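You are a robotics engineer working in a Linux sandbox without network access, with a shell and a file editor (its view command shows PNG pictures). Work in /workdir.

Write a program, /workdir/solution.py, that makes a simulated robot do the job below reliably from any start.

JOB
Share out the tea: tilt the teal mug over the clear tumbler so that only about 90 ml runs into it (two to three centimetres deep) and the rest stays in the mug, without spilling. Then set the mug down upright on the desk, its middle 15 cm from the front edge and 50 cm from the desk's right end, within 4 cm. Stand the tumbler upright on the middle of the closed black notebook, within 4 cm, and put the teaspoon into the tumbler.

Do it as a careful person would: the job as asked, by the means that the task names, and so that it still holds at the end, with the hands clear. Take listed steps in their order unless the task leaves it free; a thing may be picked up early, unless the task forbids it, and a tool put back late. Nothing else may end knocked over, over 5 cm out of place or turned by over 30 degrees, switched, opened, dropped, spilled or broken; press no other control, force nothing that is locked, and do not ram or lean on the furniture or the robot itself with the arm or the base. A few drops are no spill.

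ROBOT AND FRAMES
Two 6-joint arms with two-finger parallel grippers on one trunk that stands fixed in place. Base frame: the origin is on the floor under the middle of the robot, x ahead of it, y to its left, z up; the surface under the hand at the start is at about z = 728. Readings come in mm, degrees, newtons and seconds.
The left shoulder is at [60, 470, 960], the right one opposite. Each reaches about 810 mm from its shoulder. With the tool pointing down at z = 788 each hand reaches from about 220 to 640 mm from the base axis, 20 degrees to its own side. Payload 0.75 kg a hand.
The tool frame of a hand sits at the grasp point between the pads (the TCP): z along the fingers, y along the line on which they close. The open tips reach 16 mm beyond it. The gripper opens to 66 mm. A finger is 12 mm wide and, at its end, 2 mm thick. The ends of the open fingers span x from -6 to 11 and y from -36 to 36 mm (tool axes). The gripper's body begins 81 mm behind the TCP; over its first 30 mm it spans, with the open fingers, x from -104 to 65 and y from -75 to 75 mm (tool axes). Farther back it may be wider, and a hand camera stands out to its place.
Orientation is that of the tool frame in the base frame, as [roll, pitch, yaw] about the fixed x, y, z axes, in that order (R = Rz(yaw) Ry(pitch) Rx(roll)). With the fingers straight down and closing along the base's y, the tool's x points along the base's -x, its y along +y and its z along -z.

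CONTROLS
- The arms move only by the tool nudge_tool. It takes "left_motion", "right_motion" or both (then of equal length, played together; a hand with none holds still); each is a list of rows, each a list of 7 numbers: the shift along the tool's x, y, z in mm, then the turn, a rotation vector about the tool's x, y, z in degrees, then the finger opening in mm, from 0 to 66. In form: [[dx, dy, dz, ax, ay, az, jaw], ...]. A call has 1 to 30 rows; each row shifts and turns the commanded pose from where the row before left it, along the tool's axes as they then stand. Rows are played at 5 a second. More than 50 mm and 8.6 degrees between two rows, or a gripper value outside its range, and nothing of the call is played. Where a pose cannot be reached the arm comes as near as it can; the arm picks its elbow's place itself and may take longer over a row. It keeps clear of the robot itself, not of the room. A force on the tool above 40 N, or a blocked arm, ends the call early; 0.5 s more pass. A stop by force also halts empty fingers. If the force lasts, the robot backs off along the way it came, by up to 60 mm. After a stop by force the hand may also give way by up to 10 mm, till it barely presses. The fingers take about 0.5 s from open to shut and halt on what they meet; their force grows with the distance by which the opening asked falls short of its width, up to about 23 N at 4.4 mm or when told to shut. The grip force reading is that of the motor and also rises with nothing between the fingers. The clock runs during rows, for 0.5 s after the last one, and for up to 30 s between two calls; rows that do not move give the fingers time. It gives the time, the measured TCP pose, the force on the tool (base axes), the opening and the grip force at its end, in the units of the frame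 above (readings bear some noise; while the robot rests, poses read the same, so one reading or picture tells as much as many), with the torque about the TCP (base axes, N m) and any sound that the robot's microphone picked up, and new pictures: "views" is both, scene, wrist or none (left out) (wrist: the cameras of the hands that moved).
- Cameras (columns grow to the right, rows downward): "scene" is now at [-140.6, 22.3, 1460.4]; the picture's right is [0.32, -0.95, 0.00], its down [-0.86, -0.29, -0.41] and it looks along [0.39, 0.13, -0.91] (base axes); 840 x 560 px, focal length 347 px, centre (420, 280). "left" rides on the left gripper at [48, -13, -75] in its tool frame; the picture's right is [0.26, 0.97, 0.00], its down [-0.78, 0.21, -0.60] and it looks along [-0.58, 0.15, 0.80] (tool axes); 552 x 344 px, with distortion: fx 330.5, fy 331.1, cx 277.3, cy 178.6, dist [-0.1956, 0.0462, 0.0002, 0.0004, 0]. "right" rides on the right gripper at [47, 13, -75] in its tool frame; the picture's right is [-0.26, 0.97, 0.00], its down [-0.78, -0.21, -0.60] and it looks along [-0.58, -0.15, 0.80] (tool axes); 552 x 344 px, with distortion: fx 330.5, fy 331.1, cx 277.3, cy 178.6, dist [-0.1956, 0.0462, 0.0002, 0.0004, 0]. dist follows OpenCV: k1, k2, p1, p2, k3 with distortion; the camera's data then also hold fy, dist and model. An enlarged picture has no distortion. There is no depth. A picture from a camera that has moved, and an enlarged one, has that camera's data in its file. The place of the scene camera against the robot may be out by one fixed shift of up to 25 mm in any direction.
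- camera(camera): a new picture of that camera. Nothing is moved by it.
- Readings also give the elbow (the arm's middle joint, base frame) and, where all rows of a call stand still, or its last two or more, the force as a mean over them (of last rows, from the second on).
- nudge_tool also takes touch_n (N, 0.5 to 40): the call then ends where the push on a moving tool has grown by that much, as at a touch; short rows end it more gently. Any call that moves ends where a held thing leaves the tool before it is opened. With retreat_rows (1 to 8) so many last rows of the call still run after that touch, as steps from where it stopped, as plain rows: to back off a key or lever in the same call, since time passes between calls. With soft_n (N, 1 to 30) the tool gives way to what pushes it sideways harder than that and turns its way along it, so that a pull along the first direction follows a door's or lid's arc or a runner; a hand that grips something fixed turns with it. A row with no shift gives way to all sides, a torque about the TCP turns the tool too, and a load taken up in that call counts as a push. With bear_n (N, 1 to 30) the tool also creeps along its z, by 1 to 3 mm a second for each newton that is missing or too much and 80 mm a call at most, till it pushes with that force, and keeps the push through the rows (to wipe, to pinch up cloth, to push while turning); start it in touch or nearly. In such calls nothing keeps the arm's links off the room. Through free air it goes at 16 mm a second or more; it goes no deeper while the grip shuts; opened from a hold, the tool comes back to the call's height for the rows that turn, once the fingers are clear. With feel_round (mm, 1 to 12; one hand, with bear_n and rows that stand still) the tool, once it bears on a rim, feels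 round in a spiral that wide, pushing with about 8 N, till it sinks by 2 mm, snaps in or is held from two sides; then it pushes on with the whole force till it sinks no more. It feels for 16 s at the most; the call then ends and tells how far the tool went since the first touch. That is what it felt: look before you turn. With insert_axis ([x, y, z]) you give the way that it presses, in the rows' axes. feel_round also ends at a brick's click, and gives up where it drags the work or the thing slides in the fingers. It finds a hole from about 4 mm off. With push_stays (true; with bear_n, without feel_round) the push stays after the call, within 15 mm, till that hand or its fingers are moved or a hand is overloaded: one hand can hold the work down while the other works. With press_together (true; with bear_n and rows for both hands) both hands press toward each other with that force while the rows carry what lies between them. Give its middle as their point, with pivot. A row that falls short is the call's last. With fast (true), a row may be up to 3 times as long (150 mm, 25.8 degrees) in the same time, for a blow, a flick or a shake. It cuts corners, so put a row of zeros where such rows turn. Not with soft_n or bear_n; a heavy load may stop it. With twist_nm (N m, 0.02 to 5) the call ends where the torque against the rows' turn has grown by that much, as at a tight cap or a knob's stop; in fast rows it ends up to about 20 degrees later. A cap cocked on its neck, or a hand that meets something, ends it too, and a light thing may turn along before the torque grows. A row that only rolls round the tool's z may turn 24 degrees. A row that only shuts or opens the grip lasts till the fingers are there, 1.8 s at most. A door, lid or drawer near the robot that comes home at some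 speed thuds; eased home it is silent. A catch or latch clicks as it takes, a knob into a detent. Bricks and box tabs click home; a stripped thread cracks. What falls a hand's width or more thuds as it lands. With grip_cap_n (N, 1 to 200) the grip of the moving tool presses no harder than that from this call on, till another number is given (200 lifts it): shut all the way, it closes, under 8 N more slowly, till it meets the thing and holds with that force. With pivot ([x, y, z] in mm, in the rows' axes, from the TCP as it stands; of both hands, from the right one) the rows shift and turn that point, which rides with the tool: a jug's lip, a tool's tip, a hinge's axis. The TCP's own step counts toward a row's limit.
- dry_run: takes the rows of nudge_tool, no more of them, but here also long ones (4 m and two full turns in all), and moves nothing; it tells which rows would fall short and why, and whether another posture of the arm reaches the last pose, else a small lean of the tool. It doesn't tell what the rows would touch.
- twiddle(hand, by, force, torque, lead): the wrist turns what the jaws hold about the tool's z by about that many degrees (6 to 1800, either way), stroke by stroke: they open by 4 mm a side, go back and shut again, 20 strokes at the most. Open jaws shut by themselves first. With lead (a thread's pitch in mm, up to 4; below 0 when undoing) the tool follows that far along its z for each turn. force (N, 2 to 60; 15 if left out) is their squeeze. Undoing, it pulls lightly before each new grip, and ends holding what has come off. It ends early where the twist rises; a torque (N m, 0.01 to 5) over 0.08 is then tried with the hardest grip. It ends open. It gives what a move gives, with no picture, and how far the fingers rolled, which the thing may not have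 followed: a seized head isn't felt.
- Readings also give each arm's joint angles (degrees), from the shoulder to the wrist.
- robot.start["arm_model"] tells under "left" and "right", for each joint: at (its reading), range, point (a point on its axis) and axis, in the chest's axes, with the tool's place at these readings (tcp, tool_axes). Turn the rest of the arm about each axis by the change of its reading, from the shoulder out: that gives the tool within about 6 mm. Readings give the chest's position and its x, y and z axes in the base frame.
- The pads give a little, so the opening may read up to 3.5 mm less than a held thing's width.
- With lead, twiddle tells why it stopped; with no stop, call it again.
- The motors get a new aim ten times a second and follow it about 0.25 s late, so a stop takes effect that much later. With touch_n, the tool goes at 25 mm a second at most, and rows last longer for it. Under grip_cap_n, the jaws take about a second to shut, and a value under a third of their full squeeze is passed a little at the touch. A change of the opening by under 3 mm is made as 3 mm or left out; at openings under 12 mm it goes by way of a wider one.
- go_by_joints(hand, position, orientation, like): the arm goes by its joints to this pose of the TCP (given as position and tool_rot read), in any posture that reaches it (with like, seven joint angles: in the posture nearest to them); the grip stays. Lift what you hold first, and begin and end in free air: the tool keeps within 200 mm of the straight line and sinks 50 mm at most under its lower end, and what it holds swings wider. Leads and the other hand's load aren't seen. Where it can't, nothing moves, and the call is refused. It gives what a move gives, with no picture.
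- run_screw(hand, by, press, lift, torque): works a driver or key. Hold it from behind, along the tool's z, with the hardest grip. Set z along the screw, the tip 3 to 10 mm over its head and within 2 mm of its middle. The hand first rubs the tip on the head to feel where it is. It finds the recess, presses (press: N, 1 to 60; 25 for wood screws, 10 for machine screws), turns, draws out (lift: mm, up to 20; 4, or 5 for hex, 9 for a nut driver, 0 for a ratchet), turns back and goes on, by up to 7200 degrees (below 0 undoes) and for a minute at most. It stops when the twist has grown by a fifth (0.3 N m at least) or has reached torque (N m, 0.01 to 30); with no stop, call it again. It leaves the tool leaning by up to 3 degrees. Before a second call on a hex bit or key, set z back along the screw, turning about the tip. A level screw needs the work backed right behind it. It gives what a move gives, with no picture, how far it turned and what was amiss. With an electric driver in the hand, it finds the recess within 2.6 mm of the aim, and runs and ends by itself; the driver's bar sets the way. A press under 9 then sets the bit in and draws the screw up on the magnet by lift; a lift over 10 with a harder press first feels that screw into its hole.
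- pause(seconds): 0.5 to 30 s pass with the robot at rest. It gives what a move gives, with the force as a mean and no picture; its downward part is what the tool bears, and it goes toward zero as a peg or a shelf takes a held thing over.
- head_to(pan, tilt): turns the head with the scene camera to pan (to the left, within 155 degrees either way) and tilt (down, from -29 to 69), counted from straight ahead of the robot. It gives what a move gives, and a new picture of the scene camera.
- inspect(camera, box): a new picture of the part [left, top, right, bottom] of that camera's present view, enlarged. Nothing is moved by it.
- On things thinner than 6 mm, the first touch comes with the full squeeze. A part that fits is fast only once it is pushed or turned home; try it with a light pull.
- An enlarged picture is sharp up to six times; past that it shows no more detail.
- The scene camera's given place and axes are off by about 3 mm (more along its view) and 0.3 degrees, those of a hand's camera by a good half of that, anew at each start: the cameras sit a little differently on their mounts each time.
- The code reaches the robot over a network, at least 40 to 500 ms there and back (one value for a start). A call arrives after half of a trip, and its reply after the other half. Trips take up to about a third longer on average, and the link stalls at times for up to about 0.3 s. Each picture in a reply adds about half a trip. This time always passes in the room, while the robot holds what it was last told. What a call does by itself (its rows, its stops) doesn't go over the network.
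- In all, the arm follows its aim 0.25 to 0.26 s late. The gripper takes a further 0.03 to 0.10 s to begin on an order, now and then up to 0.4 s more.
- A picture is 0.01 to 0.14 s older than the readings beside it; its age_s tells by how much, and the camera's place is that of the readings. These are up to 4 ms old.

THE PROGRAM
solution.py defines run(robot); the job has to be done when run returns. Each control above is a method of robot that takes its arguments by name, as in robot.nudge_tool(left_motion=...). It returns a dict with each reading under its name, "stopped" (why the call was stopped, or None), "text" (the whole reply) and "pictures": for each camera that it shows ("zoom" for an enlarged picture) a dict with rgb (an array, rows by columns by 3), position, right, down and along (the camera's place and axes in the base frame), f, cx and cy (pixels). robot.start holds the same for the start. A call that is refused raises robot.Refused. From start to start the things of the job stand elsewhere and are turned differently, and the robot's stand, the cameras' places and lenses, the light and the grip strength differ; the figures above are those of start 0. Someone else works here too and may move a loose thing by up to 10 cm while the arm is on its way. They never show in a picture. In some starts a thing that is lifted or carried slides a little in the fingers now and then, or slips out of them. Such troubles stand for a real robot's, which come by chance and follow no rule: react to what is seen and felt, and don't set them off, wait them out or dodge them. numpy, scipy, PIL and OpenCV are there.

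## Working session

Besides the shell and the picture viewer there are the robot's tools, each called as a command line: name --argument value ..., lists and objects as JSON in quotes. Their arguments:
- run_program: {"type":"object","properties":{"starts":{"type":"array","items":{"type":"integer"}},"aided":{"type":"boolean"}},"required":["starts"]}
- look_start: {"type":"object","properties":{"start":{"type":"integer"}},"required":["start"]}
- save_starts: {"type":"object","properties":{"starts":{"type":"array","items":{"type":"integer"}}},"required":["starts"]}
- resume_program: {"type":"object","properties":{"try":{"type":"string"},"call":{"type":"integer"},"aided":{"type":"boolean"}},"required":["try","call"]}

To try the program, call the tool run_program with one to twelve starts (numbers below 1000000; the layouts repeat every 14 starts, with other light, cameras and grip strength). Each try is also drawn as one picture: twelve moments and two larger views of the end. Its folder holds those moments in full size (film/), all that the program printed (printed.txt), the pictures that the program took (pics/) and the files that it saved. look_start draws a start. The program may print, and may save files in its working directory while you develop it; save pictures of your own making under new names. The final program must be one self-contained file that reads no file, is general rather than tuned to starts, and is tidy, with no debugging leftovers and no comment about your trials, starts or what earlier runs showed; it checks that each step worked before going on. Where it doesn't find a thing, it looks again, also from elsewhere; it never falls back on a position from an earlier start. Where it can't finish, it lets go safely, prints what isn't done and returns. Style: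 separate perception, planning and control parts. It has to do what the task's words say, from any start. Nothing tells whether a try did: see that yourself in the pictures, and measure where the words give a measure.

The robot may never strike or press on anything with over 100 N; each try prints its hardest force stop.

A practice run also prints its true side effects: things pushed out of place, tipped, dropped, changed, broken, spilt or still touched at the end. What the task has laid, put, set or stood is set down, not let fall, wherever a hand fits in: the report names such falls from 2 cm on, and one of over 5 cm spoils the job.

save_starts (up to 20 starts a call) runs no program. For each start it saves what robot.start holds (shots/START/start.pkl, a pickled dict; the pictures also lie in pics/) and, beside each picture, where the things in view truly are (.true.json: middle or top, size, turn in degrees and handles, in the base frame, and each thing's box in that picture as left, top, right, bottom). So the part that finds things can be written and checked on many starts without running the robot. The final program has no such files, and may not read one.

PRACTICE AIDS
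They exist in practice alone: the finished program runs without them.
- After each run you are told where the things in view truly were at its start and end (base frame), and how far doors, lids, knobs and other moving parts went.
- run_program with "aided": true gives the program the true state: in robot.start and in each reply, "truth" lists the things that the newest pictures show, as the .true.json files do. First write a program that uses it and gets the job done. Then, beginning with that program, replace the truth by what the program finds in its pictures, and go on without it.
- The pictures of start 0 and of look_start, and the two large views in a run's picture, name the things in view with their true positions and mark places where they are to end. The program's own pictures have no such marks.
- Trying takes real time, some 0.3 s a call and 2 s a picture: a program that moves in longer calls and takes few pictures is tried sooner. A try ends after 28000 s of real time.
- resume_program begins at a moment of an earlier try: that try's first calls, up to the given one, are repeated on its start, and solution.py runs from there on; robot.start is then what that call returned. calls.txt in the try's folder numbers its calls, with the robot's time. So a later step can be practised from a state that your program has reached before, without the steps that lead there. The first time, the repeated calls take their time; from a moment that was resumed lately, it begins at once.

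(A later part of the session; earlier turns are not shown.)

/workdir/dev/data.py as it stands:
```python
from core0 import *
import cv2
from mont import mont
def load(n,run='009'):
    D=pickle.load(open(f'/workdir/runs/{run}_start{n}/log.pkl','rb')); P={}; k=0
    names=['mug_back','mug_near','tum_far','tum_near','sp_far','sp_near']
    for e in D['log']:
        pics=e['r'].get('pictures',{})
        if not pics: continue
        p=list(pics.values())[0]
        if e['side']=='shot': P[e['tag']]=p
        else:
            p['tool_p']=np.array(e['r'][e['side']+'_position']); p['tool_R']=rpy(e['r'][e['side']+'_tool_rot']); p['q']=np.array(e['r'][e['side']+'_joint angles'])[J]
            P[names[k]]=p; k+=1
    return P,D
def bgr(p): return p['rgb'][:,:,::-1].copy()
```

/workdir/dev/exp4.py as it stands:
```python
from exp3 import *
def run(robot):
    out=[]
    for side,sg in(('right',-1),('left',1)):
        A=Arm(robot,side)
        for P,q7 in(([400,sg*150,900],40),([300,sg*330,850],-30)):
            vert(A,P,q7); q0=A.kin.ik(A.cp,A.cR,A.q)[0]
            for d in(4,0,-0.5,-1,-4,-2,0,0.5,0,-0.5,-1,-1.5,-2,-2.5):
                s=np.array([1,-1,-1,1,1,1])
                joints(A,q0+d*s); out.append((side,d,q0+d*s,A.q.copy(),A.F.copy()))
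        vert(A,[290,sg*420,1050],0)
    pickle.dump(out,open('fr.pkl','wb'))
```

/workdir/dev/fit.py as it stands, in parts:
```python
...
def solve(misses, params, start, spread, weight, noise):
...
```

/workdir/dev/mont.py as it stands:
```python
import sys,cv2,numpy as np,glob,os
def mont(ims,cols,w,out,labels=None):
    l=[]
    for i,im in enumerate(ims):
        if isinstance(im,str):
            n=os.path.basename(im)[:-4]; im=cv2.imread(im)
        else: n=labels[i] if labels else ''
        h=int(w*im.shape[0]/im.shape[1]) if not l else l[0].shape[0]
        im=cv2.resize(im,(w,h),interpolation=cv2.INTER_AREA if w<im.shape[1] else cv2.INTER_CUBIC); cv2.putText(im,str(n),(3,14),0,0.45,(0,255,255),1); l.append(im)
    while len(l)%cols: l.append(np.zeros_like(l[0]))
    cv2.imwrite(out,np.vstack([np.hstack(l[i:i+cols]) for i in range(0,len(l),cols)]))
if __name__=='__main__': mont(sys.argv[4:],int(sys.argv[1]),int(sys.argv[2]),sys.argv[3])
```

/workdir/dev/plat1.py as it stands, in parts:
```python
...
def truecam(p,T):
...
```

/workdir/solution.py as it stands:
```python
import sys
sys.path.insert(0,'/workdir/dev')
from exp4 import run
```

View /tmp/a.png

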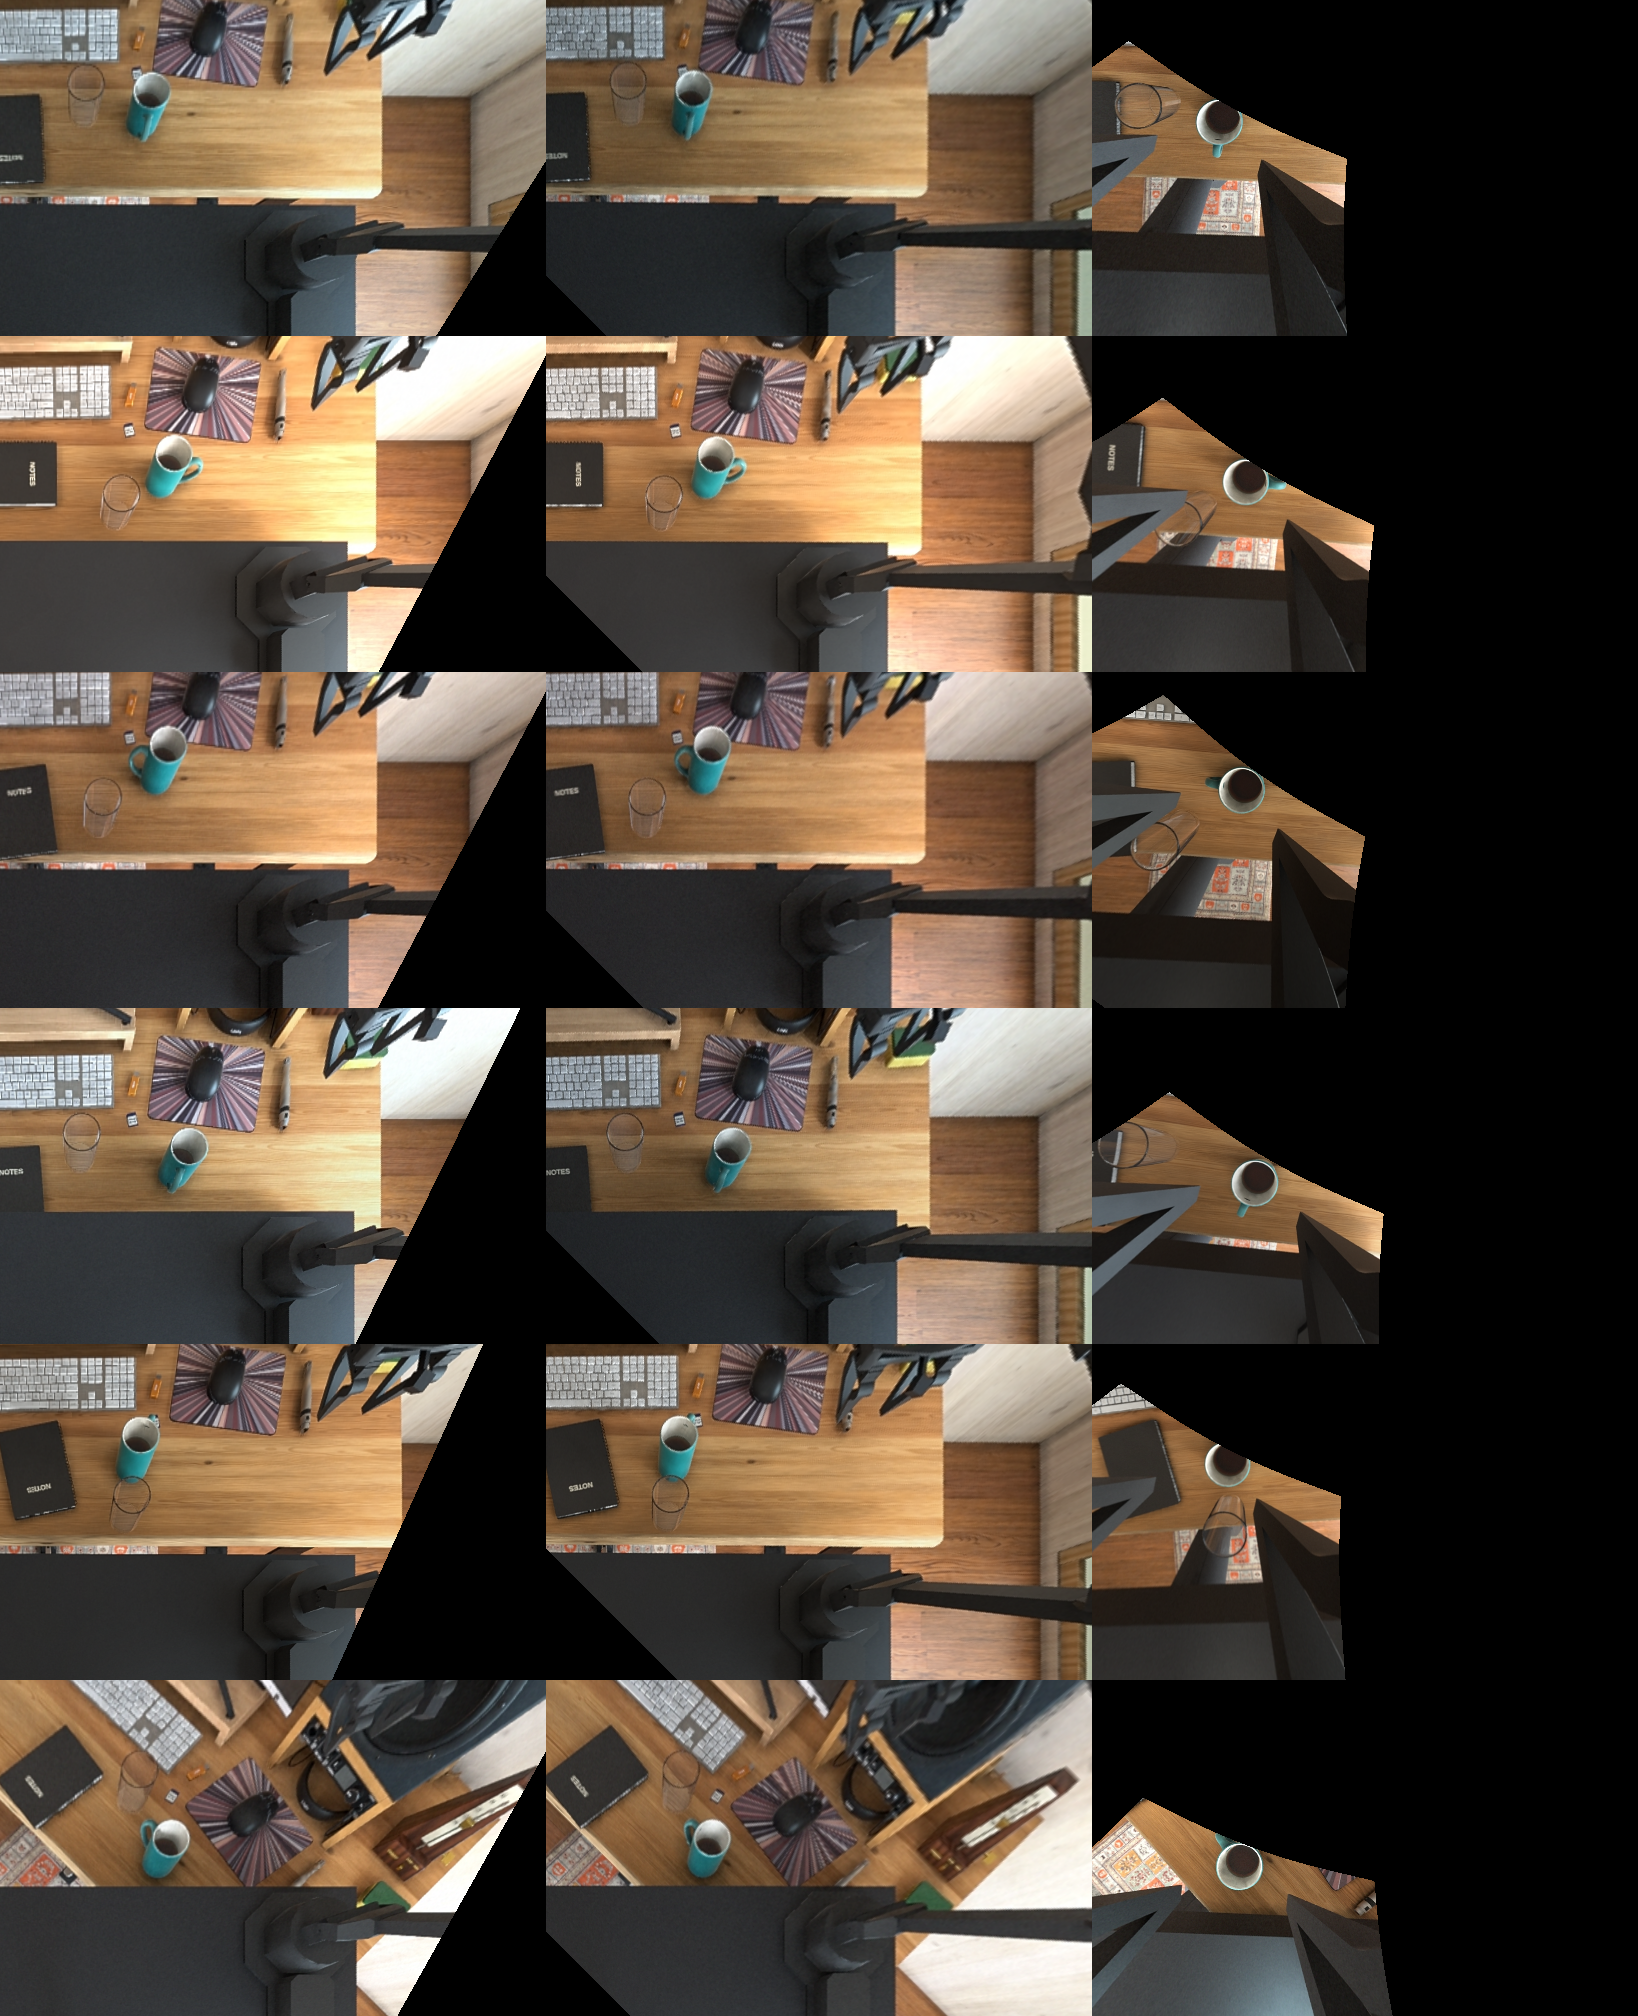

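```bash
mkdir -p /workdir/dev/src; cd /workdir/dev/src; cat > a_head.py <<'E'
"""Share out the tea: pour 90 ml from the mug into the tumbler, set the mug down at its
place, stand the tumbler on the notebook and put the teaspoon into it.

Lengths are in millimetres, angles in degrees, volumes in millilitres, places in the base frame.
"""
from collections import namedtuple
from functools import cached_property
from itertools import product

import cv2
import numpy as np
from scipy.spatial.transform import Rotation

# The job
SHARE = 90.0
MUG_FROM_FRONT, MUG_FROM_END = 150.0, 500.0

# The desk and the black platform that carries the arms
DESK = 728.0
PLATFORM_TOP, PLATFORM_UNDERSIDE, PLATFORM_FRONT, PLATFORM_SIDE = 833.0, 785.0, 180.0, 598.0

# The things
MUG_HEIGHT, MUG_RADIUS, MUG_BORE, MUG_DEPTH, HANDLE_REACH = 95.0, 38.0, 34.3, 87.0, 77.0
TUMBLER_HEIGHT, TUMBLER_RADIUS, TUMBLER_BORE, TUMBLER_FLOOR = 90.7, 38.3, 33.2, 13.0
NOTEBOOK_LENGTH, NOTEBOOK_WIDTH, NOTEBOOK_THICKNESS = 210.0, 155.0, 13.0
SPOON_LENGTH = 140.0


# ======================================================================================
# Geometry
# ======================================================================================

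UP = np.array([0.0, 0.0, 1.0])
Pose = namedtuple("Pose", "position axes")


def unit(v):
    v = np.asarray(v, float)
    return v / np.linalg.norm(v, axis=-1, keepdims=True)


def heading(degrees):
    """Level unit vector(s) at an angle from the base's x."""
    a = np.radians(degrees)
    return np.stack([np.cos(a), np.sin(a), np.zeros_like(a)], -1)


def bearing(v):
    return float(np.degrees(np.arctan2(v[1], v[0])))


def wrap(degrees):
    return (degrees + 180.0) % 360.0 - 180.0


def turn(vector):
    """Rotation matrix of a rotation vector."""
    return Rotation.from_rotvec(vector, degrees=True).as_matrix()


def turn_vector(matrix):
    return Rotation.from_matrix(matrix).as_rotvec(degrees=True)


def turn_onto(a, b):
    """The least rotation that takes unit vector a to b."""
    normal = np.cross(a, b)
    return turn(unit(normal + 1e-12) * np.degrees(np.arctan2(np.linalg.norm(normal), a @ b)))


def tilt_of(axis):
    return float(np.degrees(np.arccos(np.clip(axis[2], -1, 1))))


def at_height(point, z):
    return np.array([point[0], point[1], z], float)


def gap(a, b):
    """Level distance between two points."""
    return float(np.hypot(a[0] - b[0], a[1] - b[1]))


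def circle(centre, axis, radius, count=90):
    """Points of a circle and their outward directions."""
    outward = heading(np.linspace(0, 360, count, endpoint=False)) @ turn_onto(UP, axis).T
    return centre + radius * outward, outward


E
cat > b_view.py <<'E'
# ======================================================================================
# Perception: pictures and outline fitting
# ======================================================================================

class View:
    """One picture with the pose and lens of its camera."""

    def __init__(self, picture, shift=(0, 0, 0)):
        self.rgb = picture["rgb"].astype(np.float32)
        self.height, self.width = self.rgb.shape[:2]
        self.position = np.asarray(picture["position"], float) + shift
        self.axes = np.array([picture["right"], picture["down"], picture["along"]], float)
        self.focal = np.array([picture["f"], picture.get("fy", picture["f"])])
        self.centre = np.array([picture["cx"], picture["cy"]]) - 0.5
        self.k1, self.k2 = picture["dist"][:2] if "dist" in picture else (0.0, 0.0)

    def project(self, points):
        local = (points - self.position) @ self.axes.T
        flat = local[..., :2] / np.maximum(local[..., 2:], 1e-3)
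        r2 = np.minimum((flat ** 2).sum(-1, keepdims=True), 2.0)
        return flat * (1 + self.k1 * r2 + self.k2 * r2 ** 2) * self.focal + self.centre

    def on_plane(self, pixels, z):
        """Where the rays of these pixels meet the level plane at height z."""
        flat = bent = (np.asarray(pixels, float) - self.centre) / self.focal
        for _ in range(8):
            r2 = (flat ** 2).sum(-1, keepdims=True)
            flat = bent / (1 + self.k1 * r2 + self.k2 * r2 ** 2)
        ray = flat @ self.axes[:2] + self.axes[2]
        return self.position + ray * (z - self.position[2]) / ray[..., 2:]

    def scale(self, points):
        """Pixels per millimetre at these points."""
        return self.focal[0] / ((points - self.position) @ self.axes[2])

    def shows(self, pixels, margin=1):
        return ((pixels >= margin) & (pixels <= [self.width - 1 - margin, self.height - 1 - margin])).all(-1)

    def behind_platform(self, points):
        """Which of these points the platform hides."""
        reach = (PLATFORM_TOP - self.position[2]) / np.minimum(points[..., 2:] - self.position[2], -1e-3)
        crossing = self.position + reach * (points - self.position)
        return (reach[..., 0] < 1) & (crossing[..., 0] < PLATFORM_FRONT + 6) & (np.abs(crossing[..., 1]) < PLATFORM_SIDE + 6)

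    def top_view(self, image, centre, size, step, angle=0.0):
        """An image resampled on a level grid (rows along the angle): values, what is seen, points."""
        rows, columns = (np.arange(-half, half + 1) * step for half in (int(s / 2 / step) for s in size))
        points = centre + rows[:, None, None] * heading(angle) + columns[None, :, None] * heading(angle + 90)
        blur = 0.4 * step * abs(self.scale(centre))
        pixels = self.project(points)
        values = sample(cv2.GaussianBlur(image, (0, 0), min(blur, 4.0)) if blur > 0.5 else image, pixels)
        return values, self.shows(pixels) & ~self.behind_platform(points), points

    @cached_property
    def _smooth(self):
        return np.moveaxis(cv2.GaussianBlur(self.rgb, (0, 0), 0.7), -1, 0)

    @cached_property
    def red(self):
        return np.log(self._smooth[0] + 15)

    @cached_property
    def light(self):
        return np.log(self._smooth.sum(0) + 30)

    @cached_property
    def teal(self):
        r, g, b = self._smooth
        return 3 * ((g + b) / 2 - r) / (r + g + b + 30)

    @cached_property
    def warmth(self):
        """High on wood, low on metal and on anything grey or black."""
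        r, _, b = self._smooth
        return (r - b) / (r + b + 40)


def sample(image, pixels):
    pixels = np.clip(pixels, -1e4, 1e4).astype(np.float32)
    if pixels.ndim == 2:
        return sample(image, pixels[None])[0]
    return cv2.remap(image, pixels[..., 0], pixels[..., 1], cv2.INTER_LINEAR, borderMode=cv2.BORDER_REPLICATE)


def ramp(values, low, high):
    return np.clip((values - low) / (high - low), 0, 1)


def correlate(values, template):
    """The mean of the values under a template, at every place."""
    template = (template / template.sum()).astype(np.float32)
    return cv2.filter2D(values.astype(np.float32), -1, template, borderType=cv2.BORDER_CONSTANT)


# A stretch of a thing's outline. The image falls outward across it or, where ridge gives a
# half width, is darkest on it. It lies pad beyond the points, as the edge of a rounded body does.
Contour = namedtuple("Contour", "points outward image ridge pad", defaults=(0.0, 0.0))
Fit = namedtuple("Fit", "params quality")


def contour_pixels(view, contour):
    """Pixels of a contour and its outward normals in the picture."""
    pixels = view.project(contour.points)
    along = unit(np.gradient(pixels, axis=0) + 1e-9)
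    normals = np.stack([along[:, 1], -along[:, 0]], 1)
    away = view.project(contour.points + contour.outward) - pixels
    normals *= np.where((normals * away).sum(1, keepdims=True) < 0, -1, 1)
    return pixels + normals * contour.pad * view.scale(contour.points)[:, None], normals


def search_edges(view, contour, reach):
    """For each contour point, the best edge or ridge along its normal."""
    pixels, normals = contour_pixels(view, contour)
    scale = float(np.clip(np.median(view.scale(contour.points)), 0.1, 8))
    span = max(2, round(2 * contour.ridge * scale)) if contour.ridge else 3
    count = int(2 * max(reach * scale, 2.0)) + span
    offsets = np.arange(-count, count + 1) / 2
    places = pixels[:, None] + offsets[None, :, None] * normals[:, None]
    profile = cv2.GaussianBlur(sample(contour.image, places), (0, 0), 1.2, sigmaY=0.01)
    inner, middle, outer = profile[:, :-2 * span], profile[:, span:-span], profile[:, 2 * span:]
    response = np.minimum(inner, outer) - middle if contour.ridge else inner - outer
    places, offsets = places[:, span:-span], offsets[span:-span]
    response = response * view.shows(places, 3)
    best = (response * (1 - 0.5 * (offsets / offsets[-1]) ** 2)).argmax(1)
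    strength = response[np.arange(len(best)), best]
    near = np.abs(np.arange(len(offsets)) - best[:, None]) <= span
    weight = (np.maximum(response - 0.6 * strength[:, None], 0) + 1e-9) * near
    found = (weight * offsets).sum(1) / weight.sum(1)
    usable = view.shows(pixels, 3) & ~view.behind_platform(contour.points)
    return pixels + found[:, None] * normals, normals, strength, usable


def fit_outline(view, outline, start, spread, reaches, contrast=0.12):
    """Moves a model's outline onto the picture's edges, seeking as far as each reach in turn.

    outline(params) gives the contours, and spread how far each parameter may be from its start.
    The quality is the share of the outline in view that ends on an edge.
    """
    start, spread = np.asarray(start, float), np.asarray(spread, float)
    params = start.copy()
    for reach in reaches:
        contours = outline(params)
        found, normals, strength, usable = map(np.concatenate, zip(*(search_edges(view, c, reach) for c in contours)))
        weight = ramp(strength, contrast, 2 * contrast) * usable
        scale = abs(float(np.median(view.scale(contours[0].points))))
        noise = max(0.5, 0.2 * reach * scale)

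        def misses(p):
            return ((np.concatenate([contour_pixels(view, c)[0] for c in outline(p)]) - found) * normals).sum(1)

        miss, change = misses(params), np.zeros(len(params))
        slope = np.stack([(misses(params + nudge) - miss) / 0.01 for nudge in 0.01 * np.eye(len(params))], 1)
        for _ in range(10):
            trust = weight / (noise ** 2 + (miss + slope @ change) ** 2)
            change = -np.linalg.solve(slope.T @ (trust[:, None] * slope) + np.diag(spread ** -2.0),
                                      slope.T @ (trust * miss) + (params - start) / spread ** 2)
        params = params + change
    agree = (np.abs(misses(params)) < max(1.5, 0.8 * scale)) & (weight > 0.3)
    return Fit(params, agree.sum() / max(usable.sum(), 0.5 * len(usable)))


def best_fit(fits):
    return max(fits, key=lambda fit: fit.quality)


E
cat > c_things.py <<'E'
# ======================================================================================
# Perception: the things
# ======================================================================================

Vessel = namedtuple("Vessel", "rim axis handle", defaults=(UP, None))
Flat = namedtuple("Flat", "centre yaw")
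Edge = namedtuple("Edge", "point outward")


def camera_shift(view):
    """How far the head camera lies from its given place, by the edges of the robot's platform."""
    def outline(shift):
        front = np.linspace([PLATFORM_FRONT, -520, PLATFORM_TOP], [PLATFORM_FRONT, 520, PLATFORM_TOP], 60)
        contours = [Contour(front - shift, heading(0), -view.red)]
        for sign in (-1, 1):
            side = np.linspace([-160, sign * PLATFORM_SIDE, PLATFORM_TOP], [160, sign * PLATFORM_SIDE, PLATFORM_TOP], 50)
            contours.append(Contour(side - shift, heading(90 * sign), -view.red))
        return contours

    fit = fit_outline(view, outline, np.zeros(3), [25, 25, 25], [45, 25, 12, 6, 3], contrast=0.2)
    return fit.params if fit.quality > 0.4 else None


def mug_outline(view, rim, axis):
    """The white rim, the two sides and the rounded foot of the mug."""
    toward = view.position - rim
    above = toward @ axis
    toward = toward - above * axis
    nearness = min(MUG_RADIUS / np.linalg.norm(toward), 0.99)
    toward = unit(toward)
    across = np.cross(axis, toward)
    contours = [Contour(*circle(rim - 0.3 * axis, axis, MUG_RADIUS - 0.4), view.red)]
    for sign in (-1, 1):
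        outward = nearness * toward + sign * np.sqrt(1 - nearness ** 2) * across
        side = rim + MUG_RADIUS * outward - np.linspace(8, MUG_HEIGHT - 10, 25)[:, None] * axis
        contours.append(Contour(side, outward, view.teal))
    arc = np.linspace(-1, 1, 40)
    arc = arc * np.arccos(nearness) if above > -MUG_HEIGHT else np.pi + arc * np.arccos(-nearness)
    outward = np.cos(arc)[:, None] * toward + np.sin(arc)[:, None] * across
    rounding = 8.0
    foot = rim - (MUG_HEIGHT - rounding) * axis + (MUG_RADIUS - rounding) * outward
    return contours + [Contour(foot, outward - axis, view.teal, pad=rounding)]


def teal_blobs(view, z):
    """Places at height z of the mug-sized teal patches in the picture, the likeliest first."""
    r, g, b = np.moveaxis(view.rgb, -1, 0)
    mask = (view.teal > 0.25) & (g > 0.75 * b) & (b > 0.6 * g) & (g > 40)
    _, _, stats, centres = cv2.connectedComponentsWithStats(mask.astype(np.uint8))
    places = view.on_plane(centres[1:], z)
    areas = stats[1:, cv2.CC_STAT_AREA] / view.scale(places) ** 2
    return [places[i] for i in np.argsort(-areas) if 1200 < areas[i] < 20000 and np.linalg.norm(places[i, :2]) < 1000]


def find_mug(view, near):
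    """The mug standing on the desk near a place."""
    rim = at_height(near, DESK + MUG_HEIGHT)
    fit = best_fit(fit_outline(view, lambda p: mug_outline(view, p, UP), rim + offset, [20, 20, 1], [20, 12, 8, 4, 2, 2])
                   for offset in ([0, 0, 0], [15, 0, 0], [-15, 0, 0]))
    if fit.quality < 0.55:
        return None
    rim = at_height(fit.params, rim[2])
    return Vessel(rim, UP, handle_bearing(view, rim))


def find_held_mug(view, guess):
    """The mug in the air, near a guess of its pose."""
    sway = turn_onto(UP, guess.axis)

    def pose(p):
        return guess.rim + p[:3], turn(sway @ [p[3], p[4], 0]) @ guess.axis

    fit = best_fit(fit_outline(view, lambda p: mug_outline(view, *pose(p)), [*offset, 0, 0, 0], [20, 20, 15, 8, 8],
                               [15, 12, 8, 4, 2, 2]) for offset in ((0, 0), (15, 0), (-15, 0), (0, 15), (0, -15)))
    return Vessel(*pose(fit.params)) if fit.quality > 0.45 else None


def handle_bearing(view, rim):
    """The way the handle points, from the teal that shows beside the mug's body."""
    body = np.zeros(view.teal.shape, np.uint8)
    ends = [circle(rim + z * UP, UP, MUG_RADIUS + 2)[0] for z in (1, 6 - MUG_HEIGHT)]
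    cv2.fillConvexPoly(body, cv2.convexHull(view.project(np.concatenate(ends)).round().astype(np.int32)), 1)
    evidence = ((view.teal > 0.12) - np.float32(0.4)) * (body == 0)
    evidence = cv2.GaussianBlur(evidence, (0, 0), 2 * view.scale(rim))
    arc = np.radians(np.linspace(-80, 80, 40))
    radii, drops = MUG_RADIUS + (HANDLE_REACH - 5 - MUG_RADIUS) * np.cos(arc), 44 + 30 * np.sin(arc)
    bearings = np.arange(-180, 180, 3.0)
    handles = rim + radii[None, :, None] * heading(bearings)[:, None] - drops[None, :, None] * UP
    return float(bearings[sample(evidence, view.project(handles)).sum(1).argmax()])


def tea_surface(view, rim, radius, drops):
    """How far below a rim the tea stands, from where it meets the far wall."""
    outward = heading(bearing(rim - view.position) + np.linspace(-35, 35, 30))
    fit = best_fit(fit_outline(view, lambda p: [Contour(rim - p[0] * UP + radius * outward, outward, -view.light)],
                               [drop], [20], [6, 3, 2], contrast=0.15) for drop in drops)
    return float(fit.params[0]) if fit.quality > 0.6 else None


def tea_in_mug(view, mug):
    drop = tea_surface(view, mug.rim, MUG_BORE, range(20, 80, 10))
    return None if drop is None else np.pi * MUG_BORE ** 2 * (MUG_DEPTH - drop) / 1000


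def tea_in_tumbler(view, tumbler):
    drop = tea_surface(view, tumbler.rim, TUMBLER_BORE, range(30, 80, 8))
    return None if drop is None else np.pi * TUMBLER_BORE ** 2 * (TUMBLER_HEIGHT - TUMBLER_FLOOR - drop) / 1000


def glass_rim(view, rim, axis):
    return [Contour(*circle(rim, axis, TUMBLER_RADIUS), view.light, ridge=2.0)]


def white_rim(view, rim, axis):
    return [Contour(*circle(rim, axis, MUG_RADIUS), view.red)]


def dark_rings(view, centre, size):
    """Places around a centre where a thin dark ring of the tumbler's size shows, the best first."""
    margin = int(TUMBLER_RADIUS) + 5
    light, seen, points = view.top_view(view.light, centre, np.add(size, 2 * margin), 1.0)
    light = np.where(seen, light, np.nan)
    rows, columns = np.subtract(light.shape, 2 * margin)

    def shifted(offset):
        row, column = margin + offset[:2].round().astype(int)
        return light[row:row + rows, column:column + columns]

    score = np.zeros((rows, columns), np.float32)
    for outward in heading(np.arange(0, 360, 6)):
        inner, middle, outer = (shifted(outward * (TUMBLER_RADIUS + d)) for d in (-3, 0, 3))
        score += np.nan_to_num(np.clip(np.minimum(inner, outer) - middle, -0.03, 0.15))
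    places = []
    for _ in range(3):
        row, column = np.unravel_index(score.argmax(), score.shape)
        places.append(points[margin + row, margin + column])
        cv2.circle(score, (int(column), int(row)), 8, -9, -1)
    return places


def find_tumbler(view, near, size, floor=DESK):
    """The tumbler standing at the height of a floor, within an area around a place."""
    rim = at_height(near, floor + TUMBLER_HEIGHT)
    fit = best_fit(fit_outline(view, lambda p: glass_rim(view, p, UP), place, [10, 10, 1], [3, 2, 2], contrast=0.06)
                   for place in dark_rings(view, rim, size))
    return Vessel(at_height(fit.params, rim[2])) if fit.quality > 0.45 else None


def find_rim(view, guess, outline, reach):
    """A vessel's rim as a hand's camera sees it, within reach of a guess."""
    sway = turn_onto(UP, guess.axis)

    def pose(p):
        return guess.rim + p[:3], turn(sway @ [p[3], p[4], 0]) @ guess.axis

    steps = np.arange(-(reach // 10), reach // 10 + 1) * 10
    fit = best_fit(fit_outline(view, lambda p: outline(view, *pose(p)), [*sway @ [a, b, 0], 0, 0], [15, 15, 10, 3, 3],
                               [8, 4, 2, 2], contrast=0.08) for a, b in product(steps, steps))
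    return Vessel(*pose(fit.params), guess.handle) if fit.quality > 0.3 else None


def template_grid(half, step, yaw):
    """Coordinates along and across a thing with this yaw, for the cells of a template."""
    x, y = np.meshgrid(*[np.arange(-int(half / step), int(half / step) + 1) * step] * 2, indexing="ij")
    c, s, _ = heading(yaw)
    return c * x + s * y, c * y - s * x


def best_match(scorer, yaws, points):
    """Score, place and yaw of the best cell that a scorer gives over all yaws."""
    matches = []
    for yaw in yaws:
        score = scorer(yaw)
        matches.append((float(score.max()), points[np.unravel_index(score.argmax(), score.shape)], float(yaw)))
    return max(matches, key=lambda match: match[0])


def find_notebook(view, near, size):
    """The black notebook, within an area around a place."""
    top, step = DESK + NOTEBOOK_THICKNESS, 4.0
    rgb, seen, points = view.top_view(view.rgb, at_height(near, top), np.add(size, 280), step)
    brightness = rgb.max(-1)
    dark = (1 - 2 * ramp(brightness / np.median(brightness[seen]), 0.45, 0.7)) * seen

    def scorer(yaw):
        along, across = template_grid(160, step, yaw)
        beyond = np.maximum(np.abs(along) - NOTEBOOK_LENGTH / 2, np.abs(across) - NOTEBOOK_WIDTH / 2)
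        return np.minimum(correlate(dark, beyond < -2), correlate(-dark, (beyond > 4) & (beyond < 20)) + 0.2)

    score, centre, yaw = best_match(scorer, range(0, 180, 4), points)

    def outline(p):
        contours = []
        for quarter in range(4):
            depth, width = (NOTEBOOK_LENGTH, NOTEBOOK_WIDTH)[::-1 if quarter % 2 else 1]
            outward, along = heading(p[2] + 90 * quarter), heading(p[2] + 90 * quarter + 90)
            side = at_height(p, top) + outward * depth / 2 + np.linspace(-0.45, 0.45, 30)[:, None] * width * along
            contours.append(Contour(side, outward, -view.red))
        return contours

    fit = fit_outline(view, outline, [*centre[:2], yaw], [8, 8, 4], [12, 8, 6])
    return Flat(at_height(fit.params, top), fit.params[2]) if score > 0.5 else None


def spoon_shape(along):
    """Half width and height of the spoon at distances from its middle toward the bowl."""
    handle = np.interp(along, [-70, -67, -62, -45, 0, 18, 26], [0, 3.5, 4.5, 4.3, 2.8, 2.2, 3.5], left=-9, right=-9)
    bowl = 14.3 * np.sqrt(np.maximum(1 - ((along - 47) / 23) ** 2, 0))
    height = np.interp(along, [-70, -50, -20, 10, 25, 70], [2, 3, 8, 13, 11, 8])
    return np.where(along > SPOON_LENGTH / 2, -9, np.where(along > 24, np.maximum(bowl, handle), handle)), height


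def find_spoon(view, near, size, yaws=range(0, 360, 5), leeway=1.0):
    """The teaspoon on the desk, within an area around a place; its yaw points to the bowl."""
    step = 1.5
    warmth, seen, points = view.top_view(view.warmth, at_height(near, near[2] + 7), np.add(size, 170), step)
    wood = np.percentile(warmth[seen], 70)
    metal = ramp(1 - warmth / wood, 0.15, 0.55)
    metal, bare = metal * seen, (1 - metal) * seen

    def scorer(yaw):
        along, across = template_grid(86, step, yaw)
        beside = np.abs(across) - spoon_shape(along)[0]
        score = 1.0
        for part in (along < 22, along > 26):
            margins = [correlate(bare, part & (beside > 4) & (beside < 11) & (sign * across > 0)) for sign in (-1, 1)]
            score = score * np.maximum(correlate(metal, part & (beside < 0.5)) + np.minimum(*margins) - 1, 0)
        return np.sqrt(score)

    score, centre, yaw = best_match(scorer, yaws, points)

    def outline(p):
        along = np.r_[np.linspace(-69, 22, 40), 47 - 22.8 * np.cos(np.linspace(0.3, np.pi, 30))]
        half_width, height = spoon_shape(along)
        spine = p[:3] + along[:, None] * heading(p[3]) + height[:, None] * UP
        sides = [spine + half_width[:, None] * heading(p[3] + side) for side in (-90, 90)]
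        return [Contour(points, points - spine, -view.warmth) for points in sides]

    fit = fit_outline(view, outline, [*centre[:2], near[2], yaw], [6, 6, leeway, 4], [5, 3, 2, 2], contrast=0.1 * wood)
    return Flat(fit.params[:3], fit.params[3]) if score > 0.3 and fit.quality > 0.4 else None


E
cat > ../build.py <<'E'
import glob,sys
src=''.join(open(f).read() for f in sorted(glob.glob('/workdir/dev/src/[a-z]_*.py'))).rstrip()+'\n'
open('/workdir/dev/sol.py','w').write(src)
if len(sys.argv)>1: open('/workdir/solution.py','w').write(src)
print(src.count('\n'),'lines')
E
cat > ../dbg.py <<'E'
import sol,numpy as np,cv2,json,glob,pickle,time
from sol import *
from mont import mont
np.set_printoptions(precision=1,suppress=True,linewidth=200)
FITS=[]; MATCH=[]
_fo=sol.fit_outline; _bm=sol.best_match
def fo(view,outline,*a,**k):
    f=_fo(view,outline,*a,**k); FITS.append((view,outline,f)); return f
def bm(*a):
    m=_bm(*a); MATCH.append(m); return m
sol.fit_outline=fo; sol.best_match=bm
def last():
    "best fit since last call"
    b=max(FITS,key=lambda e:e[2].quality); FITS.clear(); return b
def draw(e,crop=0,z=1):
    view,outline,f=e
    im=cv2.resize(view.rgb[:,:,::-1].astype(np.uint8),None,fx=z,fy=z,interpolation=cv2.INTER_CUBIC)
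    U=np.concatenate([contour_pixels(view,c)[0] for c in outline(f.params)])
    for u in U:
        if view.shows(u): cv2.circle(im,tuple(np.round(((u+.5)*z-.5)*16).astype(int)),14,(0,255,0),-1,cv2.LINE_AA,4)
    if crop:
        c=((U.min(0)+U.max(0))/2*z).astype(int); im=cv2.getRectSubPix(im,(crop,crop),(float(c[0]),float(c[1])))
    cv2.putText(im,'%.2f'%f.quality,(3,im.shape[0]-5),0,0.5,(0,255,255),1)
    return im
def pic(f):
    p=json.load(open(f[:-4]+'.json')); p['rgb']=cv2.imread(f)[:,:,::-1].copy(); return p
E
cd ..; cat > t1.py <<'E'
from dbg import *
from data import load
ims=[]
for n in (3,4,5,7,8,9):
    P,D=load(n); T=D['T']; t0=time.time()
    sh=camera_shift(View(P['wide'])); print(n,'shift',sh,round(last()[2].quality,2))
    V={k:View(P[k],sh) for k in('wide','right3','left3','mug','tumbler','spoon','notebook')}
    m=T['mug']; c=np.array(m['centre'])-19*heading(m['yaw'])
    bl=teal_blobs(V['wide'],DESK+35); mug=find_mug(V['mug'],bl[0]); e=last(); ims.append(draw(e,400))
    print('  mug',len(bl),(bl[0]-c)[:2],(mug.rim-c)[:2],wrap(mug.handle-m['yaw']),round(e[2].quality,2),tea_in_mug(V['mug'],mug)); last()
    t=find_tumbler(V['right3'],[400,-170],(400,600)); q=last()[2].quality; t=find_tumbler(V['tumbler'],t.rim,(20,20)); e=last()
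    print('  tum',(t.rim-T['tumbler']['centre'])[:2],round(q,2),round(e[2].quality,2),tea_in_tumbler(V['tumbler'],t)); last()
    b=find_notebook(V['wide'],[420,0],(500,1100)); e=last(); ims.append(draw(e,200,1)); print('  nb',(b.centre-T['notebook']['centre'])[:2],round(wrap(2*(b.yaw-T['notebook']['yaw']))/2),round(MATCH[-1][0],2),round(e[2].quality,2))
    s=find_spoon(V['left3'],np.array([450,270,DESK]),(500,500)); e=last(); print('  spoon',s and (s.centre-T['teaspoon']['centre'])[:2],s and round(wrap(s.yaw-T['teaspoon']['yaw'])),round(MATCH[-1][0],2),round(e[2].quality,2),end=' ')
    s=find_spoon(V['spoon'],at_height(T['teaspoon']['centre'],DESK),(60,60)); e=last(); ims.append(draw(e,400)); print(s and (s.centre-T['teaspoon']['centre'])[:2],s and round(wrap(s.yaw-T['teaspoon']['yaw'])),round(MATCH[-1][0],2),round(e[2].quality,2),'t',round(time.time()-t0,1))
mont(ims,6,280,'/tmp/a.png')
E
python build.py; python t1.py
```

```text
494 lines
3 shift [ 0.9 -4.8 -4.1] 0.45
  mug 1 [-38.5 -10.8] [-18.2 -12.9] 1.0 0.88 124.41459249452592
  tum [-19.7 -16. ] 0.82 0.79 None
  nb [-24.7 -15.9] 90 0.88 0.88
  spoon [-21.  -24.4] 2 0.79 0.97 [-20.3 -24.6] 2 0.73 0.6 t 4.5
4 shift None 0.27Traceback (most recent call last):
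  File "/workdir/dev/t1.py", line 7, in <module>
    V={k:View(P[k],sh) for k in('wide','right3','left3','mug','tumbler','spoon','notebook')}
         ~~~~^^^^^^^^^
  File "/workdir/dev/sol.py", line 100, in __init__
    self.position = np.asarray(picture["position"], float) + shift
                    ~~~~~~~~~~~~~~~~~~~~~~~~~~~~~~~~~~~~~~~^~~~~~~
TypeError: unsupported operand type(s) for +: 'float' and 'NoneType'
```

View /tmp/a.png

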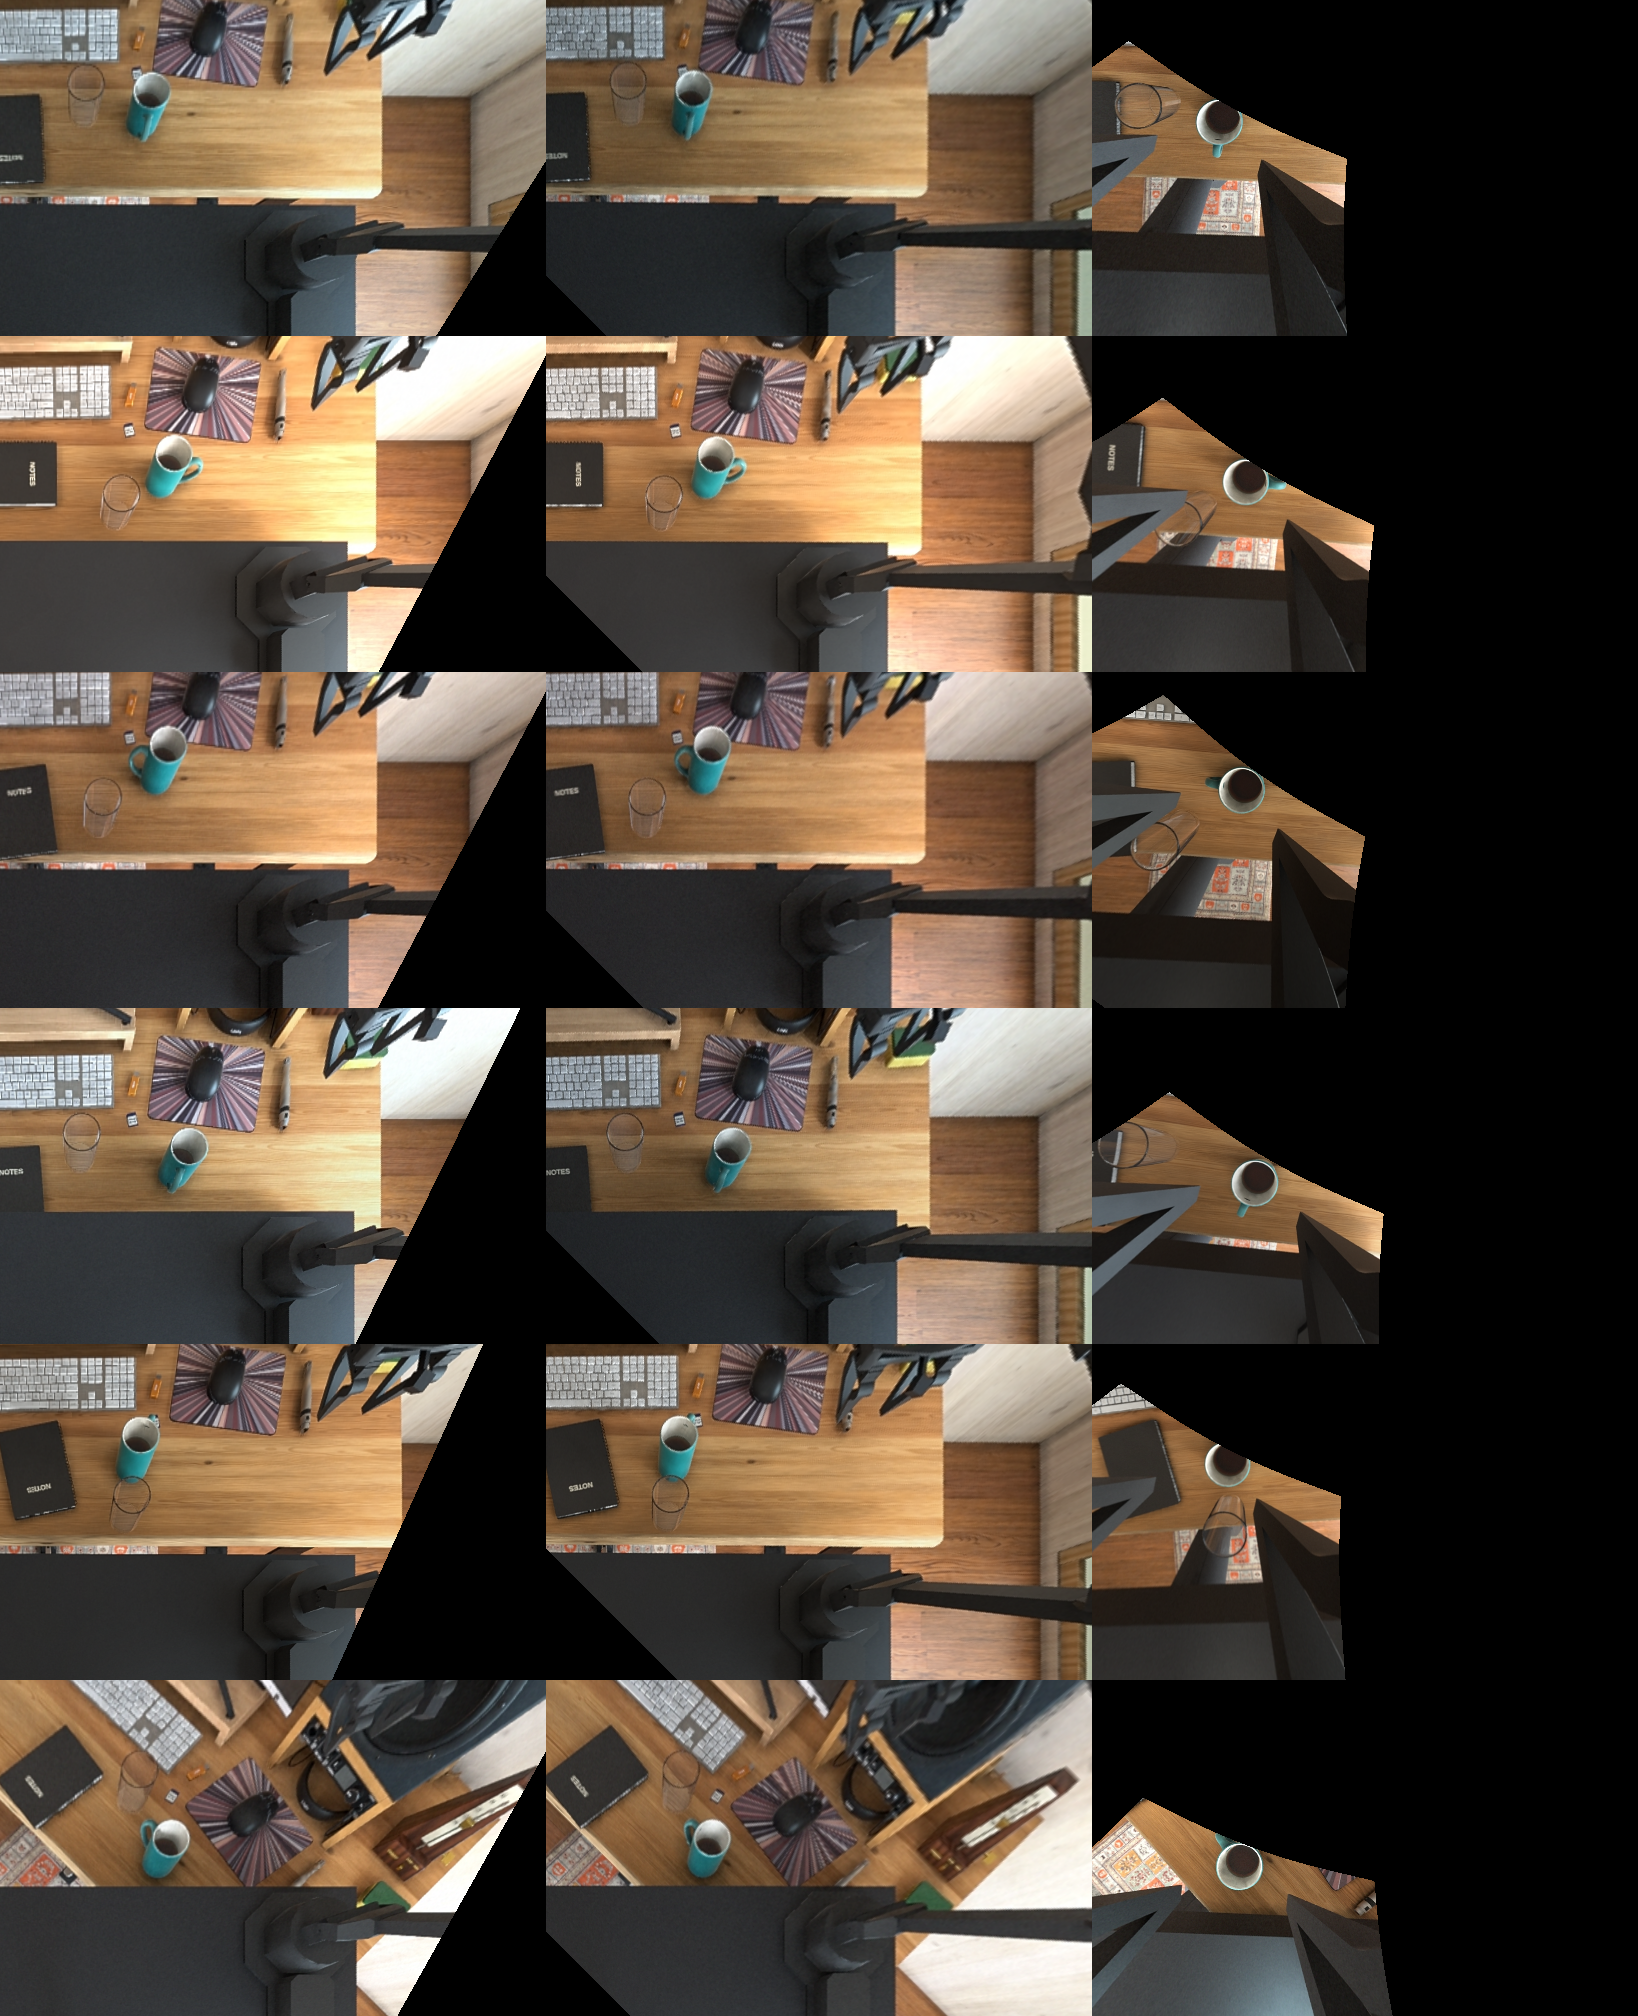

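```bash
cd /workdir/dev; sed -i 's/return (reach\[\.\.\., 0\] < 1) \& (crossing/return (points[..., 2] < PLATFORM_UNDERSIDE) \& (crossing/' src/b_view.py; python build.py; rm /tmp/a.png; python t1.py
```

```text
494 lines
3 shift [10.6 10.  11.5] 0.84
  mug 1 [-17.2  -0.1] [-3.   0.1] 1.0 0.88 157.47544363596882
  tum [-0.5 -2.2] 0.91 0.87 None
  nb [-2.2 -4.7] 90 0.91 0.92
  spoon [ 2.  -4.8] 2 0.8 0.98 [ 2.4 -5. ] 2 0.74 0.66 t 4.6
4 shift [12.1 -7.1 11. ] 0.86
  mug 1 [-16.4   2.3] [-1.2  3.1] 2.0 0.86 155.19327285225668
  tum [0.6 3. ] 0.96 0.98 None
  nb [-6.5 -0.3] -89 0.86 0.76
  spoon [ 2.6 -2.8] 1 0.83 0.85 [ 2.9 -2.9] 1 0.79 0.84 t 4.6
5 shift [-2.  -8.4  7.5] 0.82
  mug 1 [-9.5  8.2] [-2.6  2.9] -8.0 0.82 171.45393350741776
  tum [0.5 0. ] 0.98 0.96 None
  nb [-0.6 -1.3] 90 0.91 0.73
  spoon [ 3.9 -2.2] 0 0.63 0.99 [ 3.7 -2.1] 1 0.62 0.76 t 5.1
7 shift [13.9 -1.5  2. ] 0.74
  mug 1 [-17.3   9.2] [-0.7  3.7] 2.0 0.86 125.97163438056046
  tum [0.4 0.3] 0.9 0.78 None
  nb [ 0.7 -1.1] -90 0.64 0.93
  spoon [ 2.8 -1.4] 1 0.89 1.0 [ 2.8 -1.5] 1 0.87 0.89 t 4.6
8 shift [26.8  0.1  1.6] 0.7
  mug 1 [-17.3   0.4] [-2.5 -0.4] -2.0 0.89 158.90071748921747
  tum [0.5 0.7] 0.89 0.86 None
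  nb [-5.9 -4.6] 90 0.91 0.73
  spoon [ 0.3 -5.8] 0 0.87 1.0 [ 0.4 -5.7] 0 0.86 0.87 t 4.7
9 shift [17.9  6.9  6.3] 0.88
  mug 1 [-5.7 15.5] [0.4 5.2] -2.0 0.88 140.8549780416131
  tum [0.3 2.9] 0.87 0.81 None
  nb [-4.  -0.4] -90 0.83 0.98
  spoon [-0.1 -2.9] -1 0.61 0.97 [-0.1 -2.7] -1 0.58 0.68 t 4.6
```

```bash
cd /workdir/dev; cat > t2.py <<'E'
from dbg import *
from data import load
import io,contextlib
with contextlib.redirect_stdout(io.StringIO()):
    from plat1 import truecam
R=[]
for n in (3,4,5,7,8,9):
    P,D=load(n); T=[e for e in D['log'] if e.get('tag')=='wide'][0]['r']['truth']
    x,e=truecam(P['wide'],T); sh=camera_shift(View(P['wide']))
    v=View(P['mug'],sh); m=D['T']['mug']; c=at_height(np.array(m['centre'])-19*heading(m['yaw']),823)
    f=fit_outline(v,lambda p:mug_outline(v,p,UP),c,[20,20,20],[8,4,2,2])
    v=View(P['tumbler'],sh); t=at_height(D['T']['tumbler']['centre'],818.7)
    g=fit_outline(v,lambda p:glass_rim(v,p,UP),t,[20,20,20],[5,3,2,2],0.06)
    print(n,x,round(e,2),'est',sh,'mug free',f.params-c,'tum free',g.params-t,P['wide']['f'])
for i in list(range(17)):
    s=pickle.load(open(f'../shots/{i}/start.pkl','rb')); p=s['pictures']['scene']
    x,e=truecam(p,json.load(open(f'../shots/{i}/pics/000_scene.true.json'))['things']); sh=camera_shift(View(p))
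    if sh is not None: R.append(np.r_[x[:3],sh-x[:3]])
R=np.array(R); print(len(R),R.mean(0),R.std(0))
E
python t2.py
```

```text
Traceback (most recent call last):
  File "/workdir/dev/t2.py", line 9, in <module>
    x,e=truecam(P['wide'],T); sh=camera_shift(View(P['wide']))
        ~~~~~~~^^^^^^^^^^^^^
  File "/workdir/dev/plat1.py", line 15, in truecam
    r=least_squares(f,np.zeros(6),loss='soft_l1'); return r.x,np.abs(r.fun[:-6]).mean()*.4
  File "/workdir/dev/plat1.py", line 13, in f
    u=View(p,x[:3],x[3:]).project(C)+0.5
      ~~~~~~~~~~~~~~~~~~~~~~~~~~~^^^
  File "/workdir/dev/view.py", line 15, in project
    local = (points - self.position) @ self.axes.T
             ~~~~~~~^~~~~~~~~~~~~~~
ValueError: operands could not be broadcast together with shapes (0,) (3,) 
```

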